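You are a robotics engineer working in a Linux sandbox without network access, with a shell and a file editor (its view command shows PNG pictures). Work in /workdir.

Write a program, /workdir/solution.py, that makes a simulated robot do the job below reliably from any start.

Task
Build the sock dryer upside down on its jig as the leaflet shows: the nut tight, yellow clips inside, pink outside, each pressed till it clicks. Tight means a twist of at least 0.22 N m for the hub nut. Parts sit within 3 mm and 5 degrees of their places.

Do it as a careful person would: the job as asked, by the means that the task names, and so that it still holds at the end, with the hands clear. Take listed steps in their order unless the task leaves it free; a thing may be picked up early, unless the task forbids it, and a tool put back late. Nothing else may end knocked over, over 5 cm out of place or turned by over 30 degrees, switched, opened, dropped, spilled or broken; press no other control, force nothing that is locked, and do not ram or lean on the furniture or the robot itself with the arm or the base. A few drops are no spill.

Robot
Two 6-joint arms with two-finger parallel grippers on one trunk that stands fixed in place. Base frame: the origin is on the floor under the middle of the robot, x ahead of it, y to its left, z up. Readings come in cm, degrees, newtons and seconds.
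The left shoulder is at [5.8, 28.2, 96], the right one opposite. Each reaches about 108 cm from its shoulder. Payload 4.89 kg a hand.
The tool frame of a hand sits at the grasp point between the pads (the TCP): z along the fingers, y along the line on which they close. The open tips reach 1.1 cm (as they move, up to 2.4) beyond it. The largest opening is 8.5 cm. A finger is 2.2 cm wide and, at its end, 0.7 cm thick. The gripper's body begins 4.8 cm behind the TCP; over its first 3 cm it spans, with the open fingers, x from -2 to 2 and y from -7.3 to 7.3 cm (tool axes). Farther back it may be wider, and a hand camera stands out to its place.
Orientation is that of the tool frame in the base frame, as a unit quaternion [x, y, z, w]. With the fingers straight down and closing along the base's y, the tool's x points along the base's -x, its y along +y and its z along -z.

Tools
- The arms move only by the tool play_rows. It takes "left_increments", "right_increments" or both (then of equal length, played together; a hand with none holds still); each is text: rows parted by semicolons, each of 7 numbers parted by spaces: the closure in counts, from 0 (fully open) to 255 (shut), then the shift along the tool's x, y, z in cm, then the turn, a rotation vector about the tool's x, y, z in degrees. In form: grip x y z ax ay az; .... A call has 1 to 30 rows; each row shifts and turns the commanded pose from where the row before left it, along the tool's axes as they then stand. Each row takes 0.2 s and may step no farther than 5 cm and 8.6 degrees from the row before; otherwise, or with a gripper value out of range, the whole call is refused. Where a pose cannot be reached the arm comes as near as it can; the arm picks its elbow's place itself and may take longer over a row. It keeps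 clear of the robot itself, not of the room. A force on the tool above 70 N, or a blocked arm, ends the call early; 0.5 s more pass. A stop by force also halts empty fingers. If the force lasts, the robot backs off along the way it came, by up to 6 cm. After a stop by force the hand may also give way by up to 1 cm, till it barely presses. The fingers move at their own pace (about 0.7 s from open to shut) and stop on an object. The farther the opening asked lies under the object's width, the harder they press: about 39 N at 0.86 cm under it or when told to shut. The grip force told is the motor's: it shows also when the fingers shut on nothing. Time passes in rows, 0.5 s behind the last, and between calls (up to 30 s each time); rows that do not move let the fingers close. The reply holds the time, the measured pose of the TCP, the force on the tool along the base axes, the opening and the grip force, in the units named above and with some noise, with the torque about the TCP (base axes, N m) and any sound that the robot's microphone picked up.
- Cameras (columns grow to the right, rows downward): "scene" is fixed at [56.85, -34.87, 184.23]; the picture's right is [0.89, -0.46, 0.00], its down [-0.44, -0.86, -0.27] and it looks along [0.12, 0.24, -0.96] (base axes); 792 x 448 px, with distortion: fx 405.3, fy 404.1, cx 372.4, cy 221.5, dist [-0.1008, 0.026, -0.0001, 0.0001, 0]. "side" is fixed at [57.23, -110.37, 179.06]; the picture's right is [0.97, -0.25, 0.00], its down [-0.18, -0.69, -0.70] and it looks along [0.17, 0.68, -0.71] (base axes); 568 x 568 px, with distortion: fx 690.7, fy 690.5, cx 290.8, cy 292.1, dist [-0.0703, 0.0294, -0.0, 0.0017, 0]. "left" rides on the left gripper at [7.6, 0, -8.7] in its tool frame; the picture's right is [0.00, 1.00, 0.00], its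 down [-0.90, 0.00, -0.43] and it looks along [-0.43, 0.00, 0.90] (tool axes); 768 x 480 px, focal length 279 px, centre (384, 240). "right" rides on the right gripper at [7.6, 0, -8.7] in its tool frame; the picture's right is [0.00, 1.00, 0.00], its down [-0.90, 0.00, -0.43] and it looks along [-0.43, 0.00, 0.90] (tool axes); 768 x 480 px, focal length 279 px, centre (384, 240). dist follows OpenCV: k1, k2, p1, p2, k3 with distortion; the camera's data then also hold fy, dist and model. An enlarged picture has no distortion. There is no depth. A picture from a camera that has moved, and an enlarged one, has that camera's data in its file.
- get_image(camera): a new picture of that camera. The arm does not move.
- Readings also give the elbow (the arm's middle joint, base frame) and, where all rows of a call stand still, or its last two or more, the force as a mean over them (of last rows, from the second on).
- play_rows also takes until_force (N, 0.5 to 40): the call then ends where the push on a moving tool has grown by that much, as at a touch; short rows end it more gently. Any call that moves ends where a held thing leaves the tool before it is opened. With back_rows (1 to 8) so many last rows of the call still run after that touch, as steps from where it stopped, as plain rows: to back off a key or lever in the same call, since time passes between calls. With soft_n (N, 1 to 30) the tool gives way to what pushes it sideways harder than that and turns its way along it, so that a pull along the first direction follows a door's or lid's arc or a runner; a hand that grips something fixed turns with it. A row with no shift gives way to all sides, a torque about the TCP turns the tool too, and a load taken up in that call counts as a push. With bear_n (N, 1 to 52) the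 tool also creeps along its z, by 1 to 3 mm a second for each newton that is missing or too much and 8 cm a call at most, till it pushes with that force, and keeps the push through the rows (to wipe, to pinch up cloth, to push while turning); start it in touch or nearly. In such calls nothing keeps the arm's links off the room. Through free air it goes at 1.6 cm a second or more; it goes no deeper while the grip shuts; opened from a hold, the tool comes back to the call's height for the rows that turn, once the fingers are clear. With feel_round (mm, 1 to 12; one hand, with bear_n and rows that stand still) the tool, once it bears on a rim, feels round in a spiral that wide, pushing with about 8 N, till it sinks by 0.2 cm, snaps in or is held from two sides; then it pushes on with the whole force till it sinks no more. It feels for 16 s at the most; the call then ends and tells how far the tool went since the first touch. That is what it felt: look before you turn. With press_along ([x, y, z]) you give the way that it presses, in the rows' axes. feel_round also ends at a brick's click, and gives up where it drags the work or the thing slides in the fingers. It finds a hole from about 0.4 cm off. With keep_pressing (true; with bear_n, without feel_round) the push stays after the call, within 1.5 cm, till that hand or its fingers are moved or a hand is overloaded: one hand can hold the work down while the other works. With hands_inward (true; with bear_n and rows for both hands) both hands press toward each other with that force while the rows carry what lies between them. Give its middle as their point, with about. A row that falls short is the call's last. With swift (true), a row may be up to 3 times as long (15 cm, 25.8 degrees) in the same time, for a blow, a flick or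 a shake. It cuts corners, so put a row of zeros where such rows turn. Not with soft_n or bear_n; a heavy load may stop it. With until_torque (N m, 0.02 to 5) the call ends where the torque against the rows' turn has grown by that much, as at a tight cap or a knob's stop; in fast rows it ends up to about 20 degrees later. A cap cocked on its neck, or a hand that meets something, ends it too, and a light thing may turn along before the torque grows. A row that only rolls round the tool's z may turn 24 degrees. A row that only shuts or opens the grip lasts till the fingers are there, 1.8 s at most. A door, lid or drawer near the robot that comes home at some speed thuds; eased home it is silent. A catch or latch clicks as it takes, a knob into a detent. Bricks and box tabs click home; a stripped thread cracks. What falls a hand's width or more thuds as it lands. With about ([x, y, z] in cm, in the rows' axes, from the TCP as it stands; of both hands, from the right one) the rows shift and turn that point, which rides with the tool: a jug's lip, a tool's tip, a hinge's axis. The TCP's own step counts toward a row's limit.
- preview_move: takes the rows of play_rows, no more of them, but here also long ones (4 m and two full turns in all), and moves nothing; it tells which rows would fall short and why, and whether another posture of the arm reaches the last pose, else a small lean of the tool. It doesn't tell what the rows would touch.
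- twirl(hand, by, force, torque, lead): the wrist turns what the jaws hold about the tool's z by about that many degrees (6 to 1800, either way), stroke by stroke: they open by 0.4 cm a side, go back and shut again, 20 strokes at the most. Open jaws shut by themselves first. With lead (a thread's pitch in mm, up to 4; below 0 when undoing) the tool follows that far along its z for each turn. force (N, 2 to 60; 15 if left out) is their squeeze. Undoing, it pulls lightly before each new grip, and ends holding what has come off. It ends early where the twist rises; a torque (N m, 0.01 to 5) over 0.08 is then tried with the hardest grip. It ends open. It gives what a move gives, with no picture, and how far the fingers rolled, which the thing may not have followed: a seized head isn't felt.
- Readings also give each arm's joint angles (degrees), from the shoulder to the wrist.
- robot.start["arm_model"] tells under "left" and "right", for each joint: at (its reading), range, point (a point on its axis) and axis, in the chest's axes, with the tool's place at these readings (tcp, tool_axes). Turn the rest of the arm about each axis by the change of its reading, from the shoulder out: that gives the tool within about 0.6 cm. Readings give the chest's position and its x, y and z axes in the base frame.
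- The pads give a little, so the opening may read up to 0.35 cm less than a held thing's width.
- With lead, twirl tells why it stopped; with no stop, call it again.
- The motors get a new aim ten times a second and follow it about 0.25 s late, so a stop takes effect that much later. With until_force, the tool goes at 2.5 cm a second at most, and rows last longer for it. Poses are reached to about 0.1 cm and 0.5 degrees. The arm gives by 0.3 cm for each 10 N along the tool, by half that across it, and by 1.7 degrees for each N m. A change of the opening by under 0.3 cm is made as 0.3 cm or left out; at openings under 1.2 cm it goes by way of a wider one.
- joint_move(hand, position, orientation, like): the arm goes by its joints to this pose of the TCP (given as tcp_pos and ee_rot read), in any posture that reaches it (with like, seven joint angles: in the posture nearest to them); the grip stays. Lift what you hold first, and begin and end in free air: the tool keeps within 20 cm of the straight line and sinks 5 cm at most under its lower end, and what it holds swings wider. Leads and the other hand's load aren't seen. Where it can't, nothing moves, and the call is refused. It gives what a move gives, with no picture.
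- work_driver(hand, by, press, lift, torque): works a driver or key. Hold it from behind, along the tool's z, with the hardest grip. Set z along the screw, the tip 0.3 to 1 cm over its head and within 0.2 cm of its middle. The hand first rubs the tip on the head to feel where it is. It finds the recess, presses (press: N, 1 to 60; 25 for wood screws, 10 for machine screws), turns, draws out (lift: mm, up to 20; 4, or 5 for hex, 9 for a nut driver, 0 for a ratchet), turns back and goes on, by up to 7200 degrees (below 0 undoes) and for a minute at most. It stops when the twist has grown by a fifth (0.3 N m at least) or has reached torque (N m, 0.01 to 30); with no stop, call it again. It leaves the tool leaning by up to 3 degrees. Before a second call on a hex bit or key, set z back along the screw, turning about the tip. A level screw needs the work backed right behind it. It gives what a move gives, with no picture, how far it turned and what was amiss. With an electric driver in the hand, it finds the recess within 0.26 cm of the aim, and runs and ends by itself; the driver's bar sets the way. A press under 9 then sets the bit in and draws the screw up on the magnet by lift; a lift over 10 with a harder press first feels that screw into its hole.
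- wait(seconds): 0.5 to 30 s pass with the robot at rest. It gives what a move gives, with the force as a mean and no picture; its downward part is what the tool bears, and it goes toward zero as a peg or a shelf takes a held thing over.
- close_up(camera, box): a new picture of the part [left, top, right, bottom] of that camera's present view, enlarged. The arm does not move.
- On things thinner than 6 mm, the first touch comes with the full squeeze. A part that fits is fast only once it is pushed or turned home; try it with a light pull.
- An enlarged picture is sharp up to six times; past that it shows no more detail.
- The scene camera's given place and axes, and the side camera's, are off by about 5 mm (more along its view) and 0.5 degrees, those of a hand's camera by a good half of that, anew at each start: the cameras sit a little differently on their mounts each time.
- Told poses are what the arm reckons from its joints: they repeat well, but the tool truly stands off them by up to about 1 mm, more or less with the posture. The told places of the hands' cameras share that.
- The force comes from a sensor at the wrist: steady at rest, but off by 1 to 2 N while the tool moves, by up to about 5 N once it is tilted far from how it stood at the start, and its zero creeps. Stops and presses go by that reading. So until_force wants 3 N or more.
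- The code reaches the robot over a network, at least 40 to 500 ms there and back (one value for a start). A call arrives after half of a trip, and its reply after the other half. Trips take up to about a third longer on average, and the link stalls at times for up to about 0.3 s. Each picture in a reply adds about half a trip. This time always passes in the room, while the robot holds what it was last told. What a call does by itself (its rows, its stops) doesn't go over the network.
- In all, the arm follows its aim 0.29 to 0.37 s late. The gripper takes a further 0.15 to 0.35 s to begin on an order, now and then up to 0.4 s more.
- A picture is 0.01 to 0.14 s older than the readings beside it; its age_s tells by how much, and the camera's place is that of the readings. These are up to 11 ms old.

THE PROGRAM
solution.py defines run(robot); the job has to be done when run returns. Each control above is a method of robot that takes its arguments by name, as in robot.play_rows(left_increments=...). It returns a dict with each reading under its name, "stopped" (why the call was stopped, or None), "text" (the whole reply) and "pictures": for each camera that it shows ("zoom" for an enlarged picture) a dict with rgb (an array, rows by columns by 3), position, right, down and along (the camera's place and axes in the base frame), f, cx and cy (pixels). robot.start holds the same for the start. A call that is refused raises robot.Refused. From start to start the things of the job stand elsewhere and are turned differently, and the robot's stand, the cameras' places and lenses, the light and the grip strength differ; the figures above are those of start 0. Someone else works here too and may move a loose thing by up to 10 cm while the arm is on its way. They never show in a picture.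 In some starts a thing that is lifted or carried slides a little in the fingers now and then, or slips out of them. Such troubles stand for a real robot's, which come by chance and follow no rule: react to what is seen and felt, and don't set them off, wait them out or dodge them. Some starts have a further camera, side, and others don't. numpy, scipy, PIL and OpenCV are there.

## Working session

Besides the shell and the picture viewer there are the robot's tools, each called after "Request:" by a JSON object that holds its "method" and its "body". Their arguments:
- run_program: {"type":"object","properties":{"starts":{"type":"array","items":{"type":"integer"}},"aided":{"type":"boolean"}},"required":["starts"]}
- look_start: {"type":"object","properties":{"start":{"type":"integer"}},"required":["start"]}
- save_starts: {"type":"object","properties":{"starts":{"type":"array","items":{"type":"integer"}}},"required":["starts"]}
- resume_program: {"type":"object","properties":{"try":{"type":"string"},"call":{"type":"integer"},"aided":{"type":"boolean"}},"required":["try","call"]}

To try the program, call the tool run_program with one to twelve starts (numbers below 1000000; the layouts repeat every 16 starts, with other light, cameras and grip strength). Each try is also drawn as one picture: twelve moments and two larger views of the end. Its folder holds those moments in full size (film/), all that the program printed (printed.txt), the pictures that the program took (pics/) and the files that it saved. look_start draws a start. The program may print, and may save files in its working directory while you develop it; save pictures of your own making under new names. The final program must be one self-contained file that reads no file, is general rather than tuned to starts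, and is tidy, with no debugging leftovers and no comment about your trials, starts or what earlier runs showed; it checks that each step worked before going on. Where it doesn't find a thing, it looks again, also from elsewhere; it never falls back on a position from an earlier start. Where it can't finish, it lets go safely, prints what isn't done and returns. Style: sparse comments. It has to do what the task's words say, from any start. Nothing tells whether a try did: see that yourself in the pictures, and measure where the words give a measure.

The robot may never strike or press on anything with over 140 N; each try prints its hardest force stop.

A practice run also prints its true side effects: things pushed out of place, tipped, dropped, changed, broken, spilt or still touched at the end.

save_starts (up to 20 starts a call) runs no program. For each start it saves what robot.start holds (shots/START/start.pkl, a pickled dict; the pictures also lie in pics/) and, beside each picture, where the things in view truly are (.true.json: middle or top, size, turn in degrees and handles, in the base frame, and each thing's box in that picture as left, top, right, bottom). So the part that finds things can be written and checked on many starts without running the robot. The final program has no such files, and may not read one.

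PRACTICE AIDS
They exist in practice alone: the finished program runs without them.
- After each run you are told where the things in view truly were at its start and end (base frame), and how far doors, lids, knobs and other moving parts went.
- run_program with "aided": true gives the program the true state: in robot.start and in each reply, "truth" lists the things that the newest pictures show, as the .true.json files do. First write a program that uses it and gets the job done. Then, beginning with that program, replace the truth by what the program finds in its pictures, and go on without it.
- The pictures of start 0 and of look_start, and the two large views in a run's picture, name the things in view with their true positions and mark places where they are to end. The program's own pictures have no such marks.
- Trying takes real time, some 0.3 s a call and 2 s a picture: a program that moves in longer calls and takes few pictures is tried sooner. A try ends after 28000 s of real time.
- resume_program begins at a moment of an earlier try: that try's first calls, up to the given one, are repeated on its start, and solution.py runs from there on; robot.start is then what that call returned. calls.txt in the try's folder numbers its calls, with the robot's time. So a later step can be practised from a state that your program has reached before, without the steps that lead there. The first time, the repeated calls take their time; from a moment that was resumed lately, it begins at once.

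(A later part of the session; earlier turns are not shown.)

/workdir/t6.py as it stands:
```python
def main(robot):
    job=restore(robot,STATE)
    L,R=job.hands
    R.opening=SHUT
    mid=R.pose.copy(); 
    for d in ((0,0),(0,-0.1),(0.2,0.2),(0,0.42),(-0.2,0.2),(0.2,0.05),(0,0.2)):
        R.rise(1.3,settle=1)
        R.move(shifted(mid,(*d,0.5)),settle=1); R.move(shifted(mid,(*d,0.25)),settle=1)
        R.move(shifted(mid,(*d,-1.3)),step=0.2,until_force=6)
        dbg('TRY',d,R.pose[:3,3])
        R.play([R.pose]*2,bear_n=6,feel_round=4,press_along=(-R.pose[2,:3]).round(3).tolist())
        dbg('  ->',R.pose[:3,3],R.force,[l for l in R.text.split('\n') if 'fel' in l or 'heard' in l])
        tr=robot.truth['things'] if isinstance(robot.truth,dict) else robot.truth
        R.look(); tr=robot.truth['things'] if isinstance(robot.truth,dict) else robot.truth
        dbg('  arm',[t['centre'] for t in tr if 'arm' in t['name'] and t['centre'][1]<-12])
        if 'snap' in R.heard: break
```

```bash
cd /workdir; cat runs/032_start47/log.txt; cat runs/032_start47/calls.txt | tail -12; cat src/t6.py; wc -l src/*.py
```

```text
   #1 get_image scene
   #2 play_ r t 1013.1 [83.53, -18.93, 84.03] F [0.8, 0.7, 0.9] M [-0.08, 0.13, -0.03] w 1.19 36.3  
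   #3 play_ r t 1014.2 [83.52, -18.91, 83.21] F [0.5, 0.6, 2.0] M [-0.05, 0.09, -0.02] w 1.19 36.1  
   #4 play_ r t 1015.2 [83.53, -18.89, 83.0] F [0.4, 0.7, 1.4] M [-0.08, 0.07, -0.02] w 1.19 35.6  
   #5 play_ r t 1016.8 [83.54, -18.83, 82.66] F [0.5, 0.9, 1.8] M [-0.05, 0.06, -0.01] w 1.19 35.9 {'until_force': 6} ["stopped in row 5 (right hand): the force on the tool changed by as much as was asked; the commanded pose now lies on the row's line, as far along as the tool got"]
TRY (0, 0) [ 83.54 -18.83  82.66]
   #6 play_ r t 1020.2 [83.49, -18.82, 81.92] F [0.0, 1.2, 2.5] M [-0.05, 0.08, -0.02] w 1.19 35.6 {'bear_n': 6, 'feel_round': 4, 'press_along': [0.162, 0.005, 0.987]} ['the right tool went since the first touch: [-0.05, 0.0, -0.72]', 'stopped in row 2 (right hand): it sank and bears again, or is held from two sides; the commanded pose is now the measured one']
  -> [ 83.49 -18.82  81.92] [0.  1.2 2.5] []
   #7 get_image right
  arm [[83.4, -12.9, 76.3]]
496 1008.1 s get_image
497 1008.1 s close_up
498 1009.3 s play_rows
499 1010.4 s play_rows
500 1011.9 s play_rows
501 1011.9 s get_image
502 1013.1 s play_rows
503 1014.2 s play_rows
504 1015.2 s play_rows
505 1016.8 s play_rows
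506 1020.2 s play_rows
507 1020.2 s get_image
  302 src/a_core.py
  115 src/b_parts.py
  233 src/b_search.py
  195 src/c_hand.py
  197 src/d_room.py
   61 src/dev_rec.py
  117 src/e_world.py
  287 src/f_look.py
  470 src/g_job.py
 1977 totalcat: src/t6.py: No such file or directory
```

```bash
cd /workdir; cat src/g_job.py
```

```text
# ---------------------------------------------------------------- the job

NUT_TORQUE, NUT_PITCH = 0.38, 0.2
PRESS_LIMIT = 52.0
OFF_SLOT, OFF_RIB = 1.15, 0.25
MEETING = "meeting"


class Job(Lookout):
    def __init__(self, robot):
        super().__init__(robot)
        self.tight = self.fumbled = False
        self.swings, self.straight_with = [], 0
        self.pinches, self.doubts = [], []

    # ---- picking up and putting down

    def choose(self, parts, goals):
        options = []
        for part in parts:
            for hand in self.hands:
                cost, grip, goal = best_grip(self.room(part), hand.side, part, goals[hand.side])
                options.append((cost + 1.5 * hand.is_at_rest(), part, hand, grip, goal))
        return min(options, key=lambda option: option[0])

    def goals(self, hand, part, spokes):
        if part.kind == "arm" and lean_of(part.pose) > 45:
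            return [(place, MEETING) for place in self.meetings(part, hand.sign)]
        return [(seat, spoke) for spoke in spokes for seat in self.seats(part.kind, hand.jig, spoke)]

    def plan(self, parts, spokes):
        """The part, hand, grip and goal for the plainest move into place, or else to a stand on the way there."""
        part, kind = parts[0], parts[0].kind
        goals = {hand.side: self.goals(hand, part, spokes) for hand in self.hands}
        cost, *choice = self.choose(parts, goals)
        for in_holes in (kind in SOCKET_AT, False):
            if cost == np.inf:
                places = self.free_holes(part) if in_holes else self.free_table(part, part.resting())
                goals = dict.fromkeys(goals, stepping_stones(self.room(part), part, places, goals))
                cost, *choice = self.choose(parts, goals)
        dbg("plan", kind, cost, choice[1].side, choice[2] is not None and (choice[2][:3, 3], choice[2][:3, 0], choice[2][:3, 2], choice[3][0][:3, 3], choice[3][1]))
        return choice if cost < np.inf else None

    def next_move(self, kind, spokes):
        """Plans for a part that has fallen, if it can be had, or else for the others."""
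        if not self.loose(kind):
            self.find_again(kind)
        others = [part for part in self.loose(kind) if not part.fallen]
        for part in self.loose(kind):
            if part.fallen:
                fumbled, self.fumbled = self.fumbled, False
                move = self.plan([part], spokes)
                if (fumbled or not move) and kind != "nut" and self.lift_out(part):
                    raise Trouble(f"the {NAME[kind]} lay awkwardly and must be laid down anew")
                if move:
                    return move
        if others and kind not in SOCKET_AT:
            others = [min(others, key=lambda part: (part.middle()[1] > 0, part.middle()[0]))]
            self.locate(others[0])
        move = others and self.plan(others, spokes)
        if not move:
            raise Trouble(f"no grip for the {NAME[kind]}")
        return move

    def hover(self, hand, part, grip):
        hand.opening = OPENING[part.kind]
        self.go(hand, raised(part.pose @ grip, HOVER[part.kind]))

    def reach_down(self, hand, T, kind):
        hand.move(raised(T, HOVER[kind] - 0.5))
        hand.move(T, until_force=5)
        if distance(hand.pose, T) > 0.35:
            raise Trouble(f"the fingers met something by the {NAME[kind]}")

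    def pinch(self, hand, kind):
        hand.set_opening(SHUT)
        if not -0.4 < hand.width - HELD_WIDTH[kind] < 0.9:
            raise Trouble(f"the fingers missed the {NAME[kind]}")

    def take(self, hand, part):
        """Shuts the fingers, which draws the part to their middle and lays its faces against the pads."""
        self.pinch(hand, part.kind)
        held = inv(hand.pose) @ part.pose
        x, _, z = apply(inv(part.pose), hand.contact()[:3, 3])
        at = apply(held, (x, 0, 0.6) if part.kind == "arm" else (0, 0, z))
        face = max(np.vstack([held[:3, :3].T, -held[:3, :3].T]), key=lambda normal: normal[1])
        turn = np.degrees(np.cross(face, (0, 1, 0))) * (part.kind != "nut")
        hand.part, hand.held = part, pose(at * (1, 0, 1), turn) @ shifted(held, -at)

    def pick(self, hand, part, grip):
        self.hover(hand, part, grip)
        self.measure(hand, part, (0.8,) + FINE)
        try:
            self.reach_down(hand, part.pose @ grip, part.kind)
            if not part.fallen:
                self.measure(hand, part)
            self.take(hand, part)
        except Trouble:
            self.fumbled = part.fallen
            self.lose(part)
            raise
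        if not hand.rise(1.5, step=0.75):
            raise Trouble(f"the {NAME[part.kind]} didn't come up")
        if part.kind not in SOCKET_AT:
            self.check_held(hand)

    def lift_out(self, part):
        """Takes a part up by any new pinch that fits. Returns whether there was one."""
        room, first = self.room(part), self.nearest_hand(part.middle())
        for T, opening in tight_pinches(part):
            if any(distance(T, other) < 0.6 and np.linalg.norm(turn_between(T, other)) < 11 for other in self.pinches):
                continue
            for hand in (first, self.other(first)):
                if reaches(hand.side, T) and reaches(hand.side, raised(T, 8.5), 0.3) \
                        and room.clearance(hand.side, T, hand_balls(opening)) > 0.1:
                    dbg("lift_out", hand.side, opening, (inv(part.pose) @ T)[:3])
                    self.pinches.append(T)
                    hand.opening = opening
                    self.go(hand, raised(T, 4))
                    hand.move(raised(T, 2), settle=1)
                    hand.move(T, until_force=5)
                    hand.set_opening(SHUT)
                    hand.part, hand.held = part, inv(hand.pose) @ part.pose
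                    hand.rise(8.5, step=1.5)
                    return True
        return False

    def check_held(self, hand):
        point = apply(hand.pose @ hand.held, (3, 0, 0.6) if hand.part.kind == "arm" else (0, 0, 2))
        has_slid = self.measure_held(hand, [hand.look(point, 12)])
        if hand.part.kind == "nut" and (has_slid or lean_of(hand.part.pose) > 4):
            raise Trouble("the nut sits askew in the fingers")

    def let_go(self, hand, kind):
        hand.part = None
        hand.set_opening(OPENING[kind])
        hand.rise(HOVER[kind], step=1.5, settle=1)

    def offset(self, hand, place):
        """How far the held part is from a place, along the base axes."""
        if hand.is_empty():
            raise Trouble(f"the {NAME[hand.part.kind]} slipped out")
        return (hand.pose @ hand.held)[:3, 3] - place[:3, 3]

    def spare_place(self, hand):
        """A free place on the table for what the hand holds, or None."""
        part = hand.part
        part.pose = hand.pose @ hand.held
        upright = part.kind in SOCKET_AT and lean_of(part.pose) < 45
        level = Part(part.kind, pose(turn=Rotation.align_vectors([UP], [-hand.pose[:3, 2]])[0].as_matrix()) @ part.pose)
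        resting = np.eye(4) if upright else level.resting()
        lowest = apply(resting @ inv(hand.held), fingertips(part.kind))[:, 2].min()
        places = self.free_table(part, raised(resting, max(0.0, 0.15 - lowest)))
        cost, goal = best_goal(self.room(part), hand.side, part, inv(hand.held), [(place, None) for place in places])
        return goal[0] if cost < np.inf else None

    def put_down(self, hand, place):
        part = hand.part
        self.go(hand, raised(place, 2) @ inv(hand.held))
        hand.move(raised(place, -0.2) @ inv(hand.held), until_force=4)
        part.pose, part.fallen = place, lean_of(place) > 45
        self.let_go(hand, part.kind)

    def lower_into(self, hand, seat, rim):
        """Lowers the held part past a rim that high over its seat, stirring it where it catches. Returns whether it went in."""
        for height in (rim + 0.5, rim + 0.25):
            hand.move(raised(seat, height) @ inv(hand.held), settle=1)
        dbg("off", self.offset(hand, seat))
        hand.free_force, hand.heard = hand.force, ""
        hand.move(raised(seat, -0.3) @ inv(hand.held), step=0.2, until_force=6)
        dbg("off", self.offset(hand, seat))
        for radius in (0.07, 0.13, 0.2, 0.3):
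            if self.offset(hand, seat)[2] < 0.3:
                break
            height = self.offset(hand, seat)[2]
            middle = raised(seat, height) @ inv(hand.held)
            if height < rim - 0.08:
                middle[:2, 3] = hand.pose[:2, 3] + hand.push()[:2] / STIFFNESS[:2]
            hand.play([shifted(middle, radius * heading(angle)) for angle in range(0, 390, 30)] + [middle] * 2,
                      bear_n=4, press_along=(-hand.pose[2, :3]).round(3).tolist())
            dbg("stir", radius, self.offset(hand, seat))
        return self.offset(hand, seat)[2] < 0.45

    def insert(self, hand, place):
        """Brings a held arm or clip over its place, looks at both and lowers it in. Returns the place as seen."""
        kind = hand.part.kind
        for _ in range(3):
            seat = self.aim_arm(hand, place) if kind == "arm" else self.aim_clip(hand, place)
            if self.lower_into(hand, seat, HUB_TOP - RIB_TOP if kind == "arm" else PEG_LENGTH):
                return seat
            hand.rise(1)
        raise Trouble(f"the {NAME[kind]} doesn't go into its place")

    # ---- arms

    def add_arm(self):
        part, hand, grip, (place, spoke) = self.next_move("arm", [spoke for spoke in SPOKES if spoke not in self.built("arm")])
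        self.pick(hand, part, grip)
        if spoke is None:
            return self.put_down(hand, place)
        if spoke == MEETING:
            return self.hand_over(hand, place)
        part.pose = seat = self.insert(hand, place)
        part.fallen = False
        self.let_go(hand, "arm")
        self.measure(hand, part, (0.8,) + FINE)
        dbg("seated", (inv(seat) @ part.pose)[:3, 3], turn_between(seat, part.pose))
        if distance(part.pose, seat) > 0.3:
            raise self.lose(part)
        part.pose, part.spoke = self.jig @ inv(hand.jig) @ part.pose, spoke

    def aim_arm(self, hand, place):
        self.go(hand, raised(place, 2.6) @ inv(hand.held))
        views = [hand.look(), hand.look(apply(place, (0.5, 0, 1.5)), 8)]
        self.measure_held(hand, views)
        return self.measure_jig(hand, views) @ inv(hand.jig) @ place

    def hand_over(self, giver, place):
        """Passes an arm to the other hand, which lays it down a quarter turn nearer to upright."""
        part, taker = giver.part, self.other(giver)
        self.go(giver, place @ inv(giver.held))
        self.check_held(giver)
        giver.move(place @ inv(giver.held), settle=1)
        part.pose = taker.jig @ inv(giver.jig) @ giver.pose @ giver.held
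        spot = 9.7 if inv(giver.held)[0, 3] < ARM_MIDDLE else 4.0
        frame = pose(apply(part.pose, (spot, 0, 0.6)), self.jig[:3, :3] @ rot((-45 * taker.sign, 0, 0)))
        grip = frame @ pinch(0, -0.4, "arm", 0, 0)
        taker.opening = OPENING["arm"] + 0.6
        self.travel(taker, grip @ flat(0, 0, -9))
        taker.move(grip @ flat(0, 0, -2.5))
        taker.move(grip, until_force=5)
        try:
            self.take(taker, part)
        except Trouble:
            taker.set_opening(OPENING["arm"])
            taker.move(grip @ flat(0, 0, -9))
            raise
        giver.part = None
        giver.set_opening(OPENING["arm"])
        giver.move(giver.pose @ flat(0, 0, -9), step=1.5)
        self.park(giver)
        self.check_held(taker)
        place = self.spare_place(taker)
        if place is None:
            raise Trouble("no free place for the arm")
        self.put_down(taker, place)

    # ---- the nut

    def add_nut(self):
        part, hand, grip, (place, spoke) = self.next_move("nut", [0])
        self.pick(hand, part, grip)
        if spoke is None:
            return self.put_down(hand, place)
        self.go(hand, raised(place, 2.8) @ inv(hand.held))
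        self.check_held(hand)
        for height in (1.9, 1.6):
            hand.move(raised(place, height) @ inv(hand.held), settle=1)
        hand.move(raised(place, 0.6) @ inv(hand.held), step=0.2, until_force=4)
        dbg("off", self.offset(hand, place))
        part.pose, hand.part = shifted(place, self.offset(hand, place)), None
        self.twirl(hand, 400)
        part.spoke, part.fallen = 0, False
        self.let_go(hand, "nut")

    def twirl(self, hand, by):
        """Runs the nut down. Returns whether the twist rose."""
        hand.read(self.robot.twirl(hand=hand.side, by=by, lead=10 * NUT_PITCH, force=15, torque=0.08))
        hand.opening = OPENING["nut"]
        return "rose" in hand.text

    def turn_nut(self):
        part = self.built("nut")[0]
        hand = min(self.hands, key=lambda hand: distance(hand.pose, part.pose))
        seat = self.seats("nut", hand.jig, 0)[0]
        grip = min((grip for cost, grip in GRIPS["nut"] if cost == 0), key=lambda grip: abs(posture(hand.side, seat @ grip)[1] + 40))
        hand.opening = OPENING["nut"]
        self.go(hand, raised(seat @ grip, HOVER["nut"]))
        place, fit = fit_pose([hand.look(apply(seat, (0, 0, 1)), 10)], NUT_EDGES, raised(seat, part.pose[2, 3] - seat[2, 3]),
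                              (0.06, 0.06, 1, 1, 1, 0.05), (0.8,) + FINE)
        dbg("nut", fit.x, fit.share(), place[:3, 3] - seat[:3, 3], truth_of(self.robot, "nut", place))
        if fit.share() < 0.35:
            raise self.lose(part)
        part.pose, height = place, max(0.0, place[2, 3] - seat[2, 3])
        self.reach_down(hand, raised(seat @ grip, height), "nut")
        if height > 0.12 and not self.twirl(hand, 720):
            part.pose = raised(seat, max(0.0, height - 2 * NUT_PITCH))
        else:
            hand.move(seat @ grip, until_force=5)
            self.tighten(hand)
            part.pose = seat
        self.let_go(hand, "nut")

    def tighten(self, hand):
        """Turns on slowly with the hardest grip till the wrist feels the twist."""
        hand.wait()
        rest, peak, turned = hand.torque[2], 0.0, 0.0
        self.pinch(hand, "nut")
        while peak < NUT_TORQUE and posture(hand.side, hand.pose)[1] < ROLL_LIMIT - 20 and turned < 200:
            step = 8 if turned > 10 and peak < 0.08 else 3
            hand.play([hand.pose @ flat(0, 0, 0, step)])
            peak, turned = max(peak, hand.torque[2] - rest), turned + step
        dbg("tight", peak)
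        self.tight = peak > 0.32

    # ---- clips

    def add_clip(self, kind):
        spoke = max((spoke for spoke in SPOKES if spoke not in self.built(kind)),
                    key=lambda spoke: self.seats(kind, self.jig, spoke)[0][0, 3])
        part, hand, grip, (place, spoke) = self.next_move(kind, [spoke])
        self.pick(hand, part, grip)
        if lean_of(place) > 45:
            return self.put_down(hand, place)
        part.pose = self.insert(hand, place)
        part.fallen = False
        clicked = spoke is not None and self.press(hand)
        self.let_go(hand, kind)
        if clicked:
            part.spoke = spoke
        else:
            self.measure(hand, part)
        if spoke is not None and not clicked:
            part.spoke = spoke
            self.doubts.append(f"a {NAME[kind]} stands in its socket, but no click was heard")

    def aim_clip(self, hand, place):
        """Looks from a height at which nothing hides the clip's peg."""
        room = self.room(hand.part)
        for height in (2, 3.5, 5, 6.5):
            over = raised(place, height)
            sight = np.linspace(over[:3, 3], (over @ inv(hand.held) @ hand.mount())[:3, 3], 30)
            if room.gap(np.column_stack([sight, np.zeros(30)])) > 0.5:
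                break
        self.go(hand, over @ inv(hand.held))
        views = [hand.look(), hand.look(apply(over, (0, 0, 2.5)), 12)]
        self.measure_held(hand, [self.hide_parts(view, {hand.part.kind}, but=hand.part) for view in views][1:])
        return self.measure_hole(hand, [self.hide_parts(view, SOCKET_AT) for view in views], place)

    def press(self, hand):
        """Presses straight down, harder step by step, with a new grip if need be. Returns whether the clip clicked."""
        start = hand.pose
        for _ in range(3):
            while "snap" not in hand.heard and hand.push()[2] < PRESS_LIMIT and start[2, 3] - hand.pose[2, 3] < 0.8:
                side = 0.7 * hand.push()[:2] / STIFFNESS[:2]
                if not hand.play([shifted(hand.pose, (*side, -0.6 if hand.push()[2] < 10 else -0.3))] * 2):
                    break
            dbg("pressed", hand.push(), start[2, 3] - hand.pose[2, 3], hand.heard)
            hand.ease()
            if "snap" in hand.heard:
                return True
            hand.set_opening(OPENING[hand.part.kind])
            hand.move(start, settle=1)
            self.pinch(hand, hand.part.kind)
        return False

    # ---- lining up

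    def straighten(self):
        """Checks the dryer, and swings back the arm that the nut or a hand has dragged farthest out of line."""
        swings = self.measure_dryer()
        misses = {spoke: apply(inv(self.jig @ flat(0, 0, 0, spoke)) @ arm.pose, (SOCKET_AT["pink"], 0, 0))[1]
                  for spoke, arm in self.built("arm").items()}
        dbg("misses", np.array([misses[s] for s in SPOKES]))
        spoke = max(SPOKES, key=lambda spoke: max(abs(swings[spoke]) / OFF_SLOT, abs(misses[spoke]) / OFF_RIB))
        if abs(swings[spoke]) > OFF_SLOT or abs(misses[spoke]) > OFF_RIB:
            if len(self.swings) < 16:
                turn = -(swings[spoke] + np.degrees(misses[spoke] / SOCKET_AT["pink"])) / 2
                shortfalls = [wanted for other, wanted in self.swings + [(spoke, turn)] if other == spoke][1:]
                self.swings.append((spoke, turn))
                return self.swing(spoke, turn + np.clip(0.25 * np.sign(turn) + 0.7 * sum(shortfalls), -1.5, 1.5))
            if self.built("pink"):
                self.doubts.append(f"an arm is {abs(swings[spoke]):.1f} degrees out of line")
        self.swings, self.straight_with = [], self.built_count()

    def swing(self, spoke, turn):
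        """Turns an arm about its pin, by its outer part or by its pink clip."""
        arm = self.built("arm")[spoke]
        handle = self.built("pink").get(spoke, arm)
        room = self.room(handle)
        options = [(cost + awkwardness(room, hand.side, handle.pose @ grip, handle.kind) + 1.5 * hand.is_at_rest(), hand, grip)
                   for hand in self.hands for cost, grip in GRIPS[handle.kind]
                   if firm(handle.kind, grip) and (inv(arm.pose) @ handle.pose @ grip)[0, 3] > 8]
        cost, hand, grip = min(options, key=lambda option: option[0])
        if cost == np.inf:
            raise Trouble("no grip to line up an arm")
        self.hover(hand, handle, grip)
        place = hand.jig @ inv(self.jig) @ handle.pose
        self.reach_down(hand, place @ grip, handle.kind)
        self.pinch(hand, handle.kind)
        motion = arm.pose @ flat(0, 0, 0, turn) @ inv(arm.pose)
        hand.move(motion @ place @ grip, step=0.1, settle=2, until_force=12)
        for part in [arm] + [self.built(kind)[spoke] for kind in SOCKET_AT if spoke in self.built(kind)]:
            part.pose = motion @ part.pose
        self.let_go(hand, handle.kind)

    # ---- the whole job

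    def free(self, hand):
        """Sets down what the hand holds, however it sits in the fingers, and draws the hand clear."""
        hand.wait()
        part = hand.part
        if part and not hand.is_empty():
            place = self.spare_place(hand)
            if place is not None:
                self.go(hand, raised(place, 4) @ inv(hand.held))
            hand.rise(TABLE - 1.5 - apply(hand.pose @ hand.held, part.corners(0))[:, 2].min(), until_force=4)
        if part:
            part.pose, hand.part = hand.pose @ hand.held, None
            self.lose(part)
        if hand.opening == SHUT:
            hand.set_opening(max(hand.width + 1, 2.4))
        if hand.pose[2, 3] < TABLE + 9:
            hand.rise(4, step=1.5)

    def recover(self):
        """Frees the hands, and brings the list of loose parts up to date."""
        dropped = [hand.part.kind for hand in self.hands if hand.part]
        for hand in self.hands:
            self.free(hand)
        checkpoint(self)
        for kind in dropped:
            self.find_again(kind)
        self.list_parts(self.scene())
        for kind in list(self.last_seen):
            if len(self.of_kind(kind)) < COUNT[kind]:
                self.find_again(kind)
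        self.last_seen.clear()

    def built_count(self):
        return sum(part.spoke is not None for part in self.parts)

    def steps_left(self):
        steps = [(self.jig is not None and self.hands[1].jig is not None and self.blocks, "finding the jig", self.find_fixtures),
                 (len(self.built("arm")) == 6, "the arms", self.add_arm),
                 (self.built("nut"), "the hub nut", self.add_nut),
                 (self.tight, "tightening the nut", self.turn_nut),
                 (self.straight_with or self.built("yellow"), "lining up the arms", self.straighten),
                 (len(self.built("yellow")) == 6, "the yellow clips", lambda: self.add_clip("yellow")),
                 (len(self.built("pink")) == 6, "the pink clips", lambda: self.add_clip("pink")),
                 (self.straight_with == sum(COUNT.values()), "the last check", self.straighten)]
        return [(name, step) for done, name, step in steps if not done]

    def build(self):
        troubles = 0
        for _ in range(110):
            if not self.steps_left() or troubles > 7:
                break
            try:
                if troubles and self.blocks:
                    self.recover()
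                self.steps_left()[0][1]()
                troubles = 0
                checkpoint(self)
            except (Trouble, self.robot.Refused) as trouble:
                print(f"Trouble: {trouble}.")
                dbg("TROUBLE", trouble)
                troubles += 1

    def finish(self):
        for hand in self.hands:
            try:
                self.free(hand)
                self.park(hand)
            except (Trouble, self.robot.Refused) as trouble:
                print(f"Trouble: {trouble}.")
        missing = [name for name, _ in self.steps_left()] + self.doubts
        print("Not done: " + "; ".join(missing) + "." if missing else "The dryer is built.")
```

```bash
cd /workdir; cat t6.py; cat mk.sh; cat src/c_hand.py; cat src/dev_rec.py; cat runs/032_start47/printed.txt | head -30
```

```text
def main(robot):
    job=restore(robot,STATE)
    L,R=job.hands
    R.opening=SHUT
    mid=R.pose.copy(); 
    for d in ((0,0),(0,-0.1),(0.2,0.2),(0,0.42),(-0.2,0.2),(0.2,0.05),(0,0.2)):
        R.rise(1.3,settle=1)
        R.move(shifted(mid,(*d,0.5)),settle=1); R.move(shifted(mid,(*d,0.25)),settle=1)
        R.move(shifted(mid,(*d,-1.3)),step=0.2,until_force=6)
        dbg('TRY',d,R.pose[:3,3])
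        R.play([R.pose]*2,bear_n=6,feel_round=4,press_along=(-R.pose[2,:3]).round(3).tolist())
        dbg('  ->',R.pose[:3,3],R.force,[l for l in R.text.split('\n') if 'fel' in l or 'heard' in l])
        tr=robot.truth['things'] if isinstance(robot.truth,dict) else robot.truth
        R.look(); tr=robot.truth['things'] if isinstance(robot.truth,dict) else robot.truth
        dbg('  arm',[t['centre'] for t in tr if 'arm' in t['name'] and t['centre'][1]<-12])
        if 'snap' in R.heard: break
#!/bin/bash
# usage: mk.sh main.py [state.pkl]
cd /workdir
cat src/[a-z]_*.py src/dev_rec.py > solution.py
if [ -n "$2" ]; then echo "STATE='$(base64 -w0 $2)'" >> solution.py; fi
cat $1 >> solution.py
python3 -m py_compile solution.py


# ---------------------------------------------------------------- the robot

SHOULDER_X, SHOULDER_Y, SHOULDER_Z = 6.0, 42.0, 96.0
ARM_LENGTH, WRIST_SIDE, WRIST_AHEAD, HAND_LENGTH = 81.7, 13.4, 10.0, 24.22
ROLL_LIMIT = 168.0
FINGER_HALF, TIP_THICKNESS = 1.1, 0.7
SHUT, WIDE = 0.0, 8.5
STIFFNESS = np.array([50.0, 50.0, 18.0])  # N for each cm that the tool is held back from its aim


class Trouble(Exception):
    """A step didn't work as it should."""


def finger_reach(opening):
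    return np.sqrt(32.6 - (opening / 2 - 0.6) ** 2) - 3.3


def hand_balls(opening):
    """The hand as balls (x, y, z, radius) in the tool frame."""
    inner, tip = opening / 2, finger_reach(opening)
    balls = [(0, 0, z, 4.0) for z in (-8.8, -12, -15, -18, -21)]
    balls += [(8.4, 0, -9.8, 2.2), (5.2, 0, -11, 1.6), (-4, 0, -10, 2.2)]
    for sign in (1, -1):
        balls += [(x, sign * (inner + 0.35), tip - 0.35, 0.35) for x in (-0.75, 0, 0.75)]
        balls += [(x, sign * (inner + 0.65), tip - back, 0.65) for x in (-0.5, 0.5) for back in (1.2, 2.2, 3.2)]
        balls += [(x, sign * (inner + 1.2), tip - 4.7, 1.3) for x in (-0.7, 0.7)]
        balls += [(0, sign * (inner / 2 + 2.8), -4.6, 2.0), (0, sign * 5.2, -7, 2.1)]
    return np.array(balls, float)


def finger_corners(opening):
    """Corners of the convex pieces of the fingers and the palm, in the tool frame."""
    inner, tip = opening / 2, finger_reach(opening)
    yield [(x, y, z) for x in (-2.2, 2.2) for y in (-7.3, 7.3) for z in (-4.7, -7)]
    for sign in (1, -1):
        yield [(x, sign * (inner + y), tip - back) for x in (-1.2, 1.2)
               for y, back in ((-0.05, -0.1), (0.8, -0.1), (1.4, 0.6), (1.4, 4), (-0.05, 4))]
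        yield [(x, sign * y, z) for x in (-2, 2)
               for y, z in ((inner, tip - 4), (inner + 2.5, tip - 4), (7.3, -6), (1, -6))]


def posture(side, T):
    """The reach left over, the last joint's angle and the wrist's points for a tool pose."""
    sign = 1 if side == "left" else -1
    shoulder = np.array([SHOULDER_X, sign * SHOULDER_Y, SHOULDER_Z])
    wrist = T[:3, 3] - HAND_LENGTH * T[:3, 2] - shoulder
    azimuth = np.arctan2(wrist[1], wrist[0]) + sign * np.arcsin(WRIST_SIDE / max(np.hypot(*wrist[:2]), 20))
    across = np.array([-np.sin(azimuth), np.cos(azimuth), 0.0])
    z = T[:3, 2]
    ahead = np.array([-z[2] * across[1], z[2] * across[0], z[0] * across[1] - z[1] * across[0]])
    ahead /= np.linalg.norm(ahead)
    inner = wrist - WRIST_AHEAD * ahead
    outer = inner + sign * WRIST_SIDE * across
    roll = np.degrees(np.arctan2(T[:3, 1] @ ahead, -T[:3, 0] @ ahead))
    return ARM_LENGTH - np.linalg.norm(outer), roll, np.array([wrist, inner, outer]) + shoulder


def reaches(side, T, spare=0.7):
    left_over, roll, _ = posture(side, T)
    return left_over > spare and abs(roll) < ROLL_LIMIT


def within_reach(side, T, spare=0.3):
    """The pose, drawn toward the shoulder as far as is needed."""
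    for _ in range(6):
        left_over, _, points = posture(side, T)
        if left_over >= spare:
            break
        inward = np.array([SHOULDER_X, SHOULDER_Y if side == "left" else -SHOULDER_Y, points[2, 2]]) - points[2]
        T = shifted(T, (spare - left_over + 0.05) * inward / np.linalg.norm(inward))
    return T


def line(side, start, goal, step):
    """Poses along a straight line; the last joint turns the way that its range allows."""
    swing = np.cross(start[:3, 2], goal[:3, 2])
    swing *= np.degrees(np.arccos(np.clip(start[:3, 2] @ goal[:3, 2], -1, 1))) / max(np.linalg.norm(swing), 1e-9)
    roll_from, roll_to = posture(side, start)[1], posture(side, goal)[1]

    def between(share):
        T = within_reach(side, pose(start[:3, 3] + share * (goal[:3, 3] - start[:3, 3]),
                                    rot(share * swing) @ start[:3, :3]), 0.1)
        missing = roll_from + share * (roll_to - roll_from) - posture(side, T)[1]
        return T @ pose(turn=(0, 0, missing))

    count = max(1, int(np.ceil(distance(start, goal) / step)), int(abs(roll_to - roll_from) / 30))
    while True:
        poses = [between((k + 1) / count) for k in range(count - 1)] + [goal]
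        pairs = list(zip([start] + poses, poses))
        turns = [np.linalg.norm(turn_between(a, b)) for a, b in pairs]
        if max(turns) < 8.3 and max(distance(a, b) for a, b in pairs) < 4.9:
            return poses
        if count > 500:
            raise Trouble("no smooth way for the hand")
        count = max(count + 1, int(sum(turns) / 8.3))


class Hand:
    def __init__(self, robot, side):
        self.robot, self.side = robot, side
        self.sign = 1 if side == "left" else -1
        self.rest = tool((40, 38 * self.sign, 104))
        self.opening = WIDE
        self.part = self.held = self.jig = None
        self.correction = np.eye(4)
        self.heard, self.free_force = "", np.zeros(3)
        self.read(robot.start)
        view = View(robot.start["pictures"][side])
        self.focal, self.centre = view.focal[0], view.centre + 0.5
        self.mounts = [inv(self.pose) @ view.told]

    def read(self, reply):
        self.pose = pose(reply[self.side + "_tcp_pos"],
                         Rotation.from_quat(reply[self.side + "_ee_rot"]).as_matrix())
        self.force = np.array(reply[self.side + "_wrist_force"], float)
        self.torque = np.array(reply[self.side + "_ft_torque"], float)
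        self.width = reply[self.side + "_gripper_width"]
        self.stopped, self.text = reply.get("stopped"), reply["text"]
        self.heard += " ".join(line for line in self.text.splitlines() if line.startswith("heard"))

    def wait(self):
        self.read(self.robot.wait(seconds=0.5))

    def play(self, poses, **options):
        """Goes through the poses, one row each. Returns False if the move was stopped."""
        counts = int(round(np.clip(255 * (1 - self.opening / 8.53), 0, 255)))
        rows, last = [], self.pose
        for T in poses:
            step = np.concatenate([apply(inv(last), T[:3, 3]), turn_between(last, T)])
            rows.append(" ".join([str(counts)] + [f"{value:.4f}" for value in step]))
            last = T
        for first in range(0, len(rows), 30):
            self.read(self.robot.play_rows(**{self.side + "_increments": ";".join(rows[first:first + 30])}, **options))
            if self.stopped:
                return False
        return True

    def move(self, *goals, step=4.0, settle=0, **options):
        poses, last = [], self.pose
        for goal in goals:
            poses += [last] * bool(poses) + line(self.side, last, goal, step)
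            last = goal
        return self.play(poses + [last] * settle, **options)

    def rise(self, height, **options):
        return self.move(within_reach(self.side, raised(self.pose, height), 0.1), **options)

    def contact(self):
        """A frame where the pads hold a part, with y along their closing and x level."""
        closing = self.pose[:3, 1]
        level = np.cross(closing, UP) / np.linalg.norm(np.cross(closing, UP))
        return pose(apply(self.pose, (0, 0, finger_reach(self.width) - 0.6)),
                    np.column_stack([level, closing, np.cross(level, closing)]))

    def is_at_rest(self):
        return distance(self.pose, self.rest) < 1

    def is_empty(self):
        return self.width < 0.5

    def push(self):
        """The force on the tool, less what it read in free air."""
        return self.force - self.free_force

    def ease(self):
        """Takes the push off."""
        self.play([shifted(self.pose, 0.9 * self.push() / STIFFNESS)] * 2)

    def set_opening(self, opening):
        self.opening = opening
        self.play([self.pose] * 2)

    def look(self, at=None, size=None):
        """A picture from the hand's camera; with `at`, enlarged to about `size` cm around that point."""
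        if size is None:
            picture = self.robot.get_image(camera=self.side)["pictures"][self.side]
        else:
            local = apply(inv(self.pose @ self.mount() @ self.correction), at)
            half = np.clip(0.5 * size * self.focal / local[2] * np.array([1.6, 1.0]), (64, 40), self.centre)
            middle = np.clip(self.centre + self.focal * local[:2] / local[2], half, 2 * self.centre - half)
            box = [int(v) for v in np.concatenate([middle - half, middle + half])]
            picture = self.robot.close_up(camera=self.side, box=box)["pictures"]["zoom"]
        view = View(picture, self.correction)
        self.mounts.append(inv(self.pose) @ view.told)
        self.pose = view.told @ inv(self.mount())
        for corners in finger_corners(self.width):
            view.hide(apply(self.pose, corners))
        return view

    def mount(self):
        turn = Rotation.from_matrix([T[:3, :3] for T in self.mounts]).mean().as_matrix()
        return pose(np.median([T[:3, 3] for T in self.mounts], 0), turn)

import pickle, time, traceback
np.set_printoptions(suppress=True, linewidth=200, precision=3)
_log = open('log.txt', 'w')
def dbg(*a):
    _log.write(' '.join(str(round(float(v), 3)) if isinstance(v, (float, np.floating)) else str(v) for v in a) + '\n'); _log.flush()
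class Rec:
    def __init__(s, robot):
        s._r = robot; s.start = robot.start; s.Refused = robot.Refused; s.log = []; s.n = 0
    def __getattr__(s, n):
        f = getattr(s._r, n)
        def g(**k):
            r = f(**k); s.n += 1
            s.log.append((n, k, {a: b for a, b in r.items()}))
            if 'truth' in r: s.truth = r['truth']
            extra = [l for l in r['text'].split('\n') if not l.startswith(('left_', 'right_', 'chest', 't: ', 'taken', 'truth')) and 'joints allow' not in l and 'times; it has' not in l]
            h = 'left' if 'left_increments' in k or k.get('hand') == 'left' else 'right'
            if 't' in r:
                dbg('   #%d' % s.n, n[:5], h[0], 't', r['t'], r[h + '_tcp_pos'], 'F', r[h + '_wrist_force'], 'M', r[h + '_ft_torque'], 'w', r[h + '_gripper_width'], r[h + '_grasp_force'], {a: b for a, b in k.items() if 'incr' not in a and a != 'hand'} or '', extra or '')
            else: dbg('   #%d' % s.n, n, k.get('camera'))
            return r
        return g
    def save(s): pickle.dump((s.start, s.log), open('log.pkl', 'wb'))
def truth_of(robot, kind, T):
    tr = getattr(robot, '__dict__', {}).get('truth')
    if not tr: return ''
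    things = tr['things'] if isinstance(tr, dict) else tr
    mid = Part(kind, T).middle()
    c = [x for x in things if kind in x['name']]
    if not c: return 'T:none'
    x = min(c, key=lambda x: np.linalg.norm(mid - x['centre']))
    return 'T:est-true %s yaw %.1f tilt %.1f/%s' % ((mid - x['centre']).round(2), wrap(2 * (yaw_of(T) - x['yaw'])) / 2, lean_of(T), x['tilt'])
def checkpoint(job):
    import copy
    r = job.robot; job.robot = None
    for h in job.hands: h.robot = None
    d = {k: v for k, v in job.__dict__.items() if k not in ('hands', 'parts', 'overview')}
    d['parts'] = [dict(p.__dict__) for p in job.parts]
    d['hands'] = [{**h.__dict__, 'part': job.parts.index(h.part) if h.part else None} for h in job.hands]
    pickle.dump(d, open('state_%d.pkl' % r.n, 'wb'))
    job.robot = r
    for h in job.hands: h.robot = r
    dbg('checkpoint', r.n)
def restore(robot, blob):
    import base64
    d = pickle.loads(base64.b64decode(blob)); job = Job.__new__(Job); job.last_seen = {}; job.overview = None; job.__dict__.update(d); job.doubts = []; job.swings = []; job.pinches = []; job.puzzles = 0; job.fumbled = False; job.straight_with = d.get("straight_with", 0); job.robot = robot
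    job.parts = []
    for x in d['parts']:
        p = Part.__new__(Part); p.fallen = False; p.__dict__.update(x); job.parts.append(p)
    job.hands = []
    for x in d['hands']:
        h = Hand.__new__(Hand); h.__dict__.update(x); h.robot = robot; h.part = None if x['part'] is None else job.parts[x['part']]; job.hands.append(h)
    for h in job.hands: h.read(robot.start)
    job.overview = View(robot.get_image(camera='scene')['pictures']['scene']); job.overview.camera = job.scene_shift @ job.overview.told
    return job
def run(robot):
    robot = Rec(robot)
    try: main(robot)
    except SystemExit: print('exit')
    except Exception: dbg(traceback.format_exc()); print(traceback.format_exc()[-300:])
    robot.save()
```

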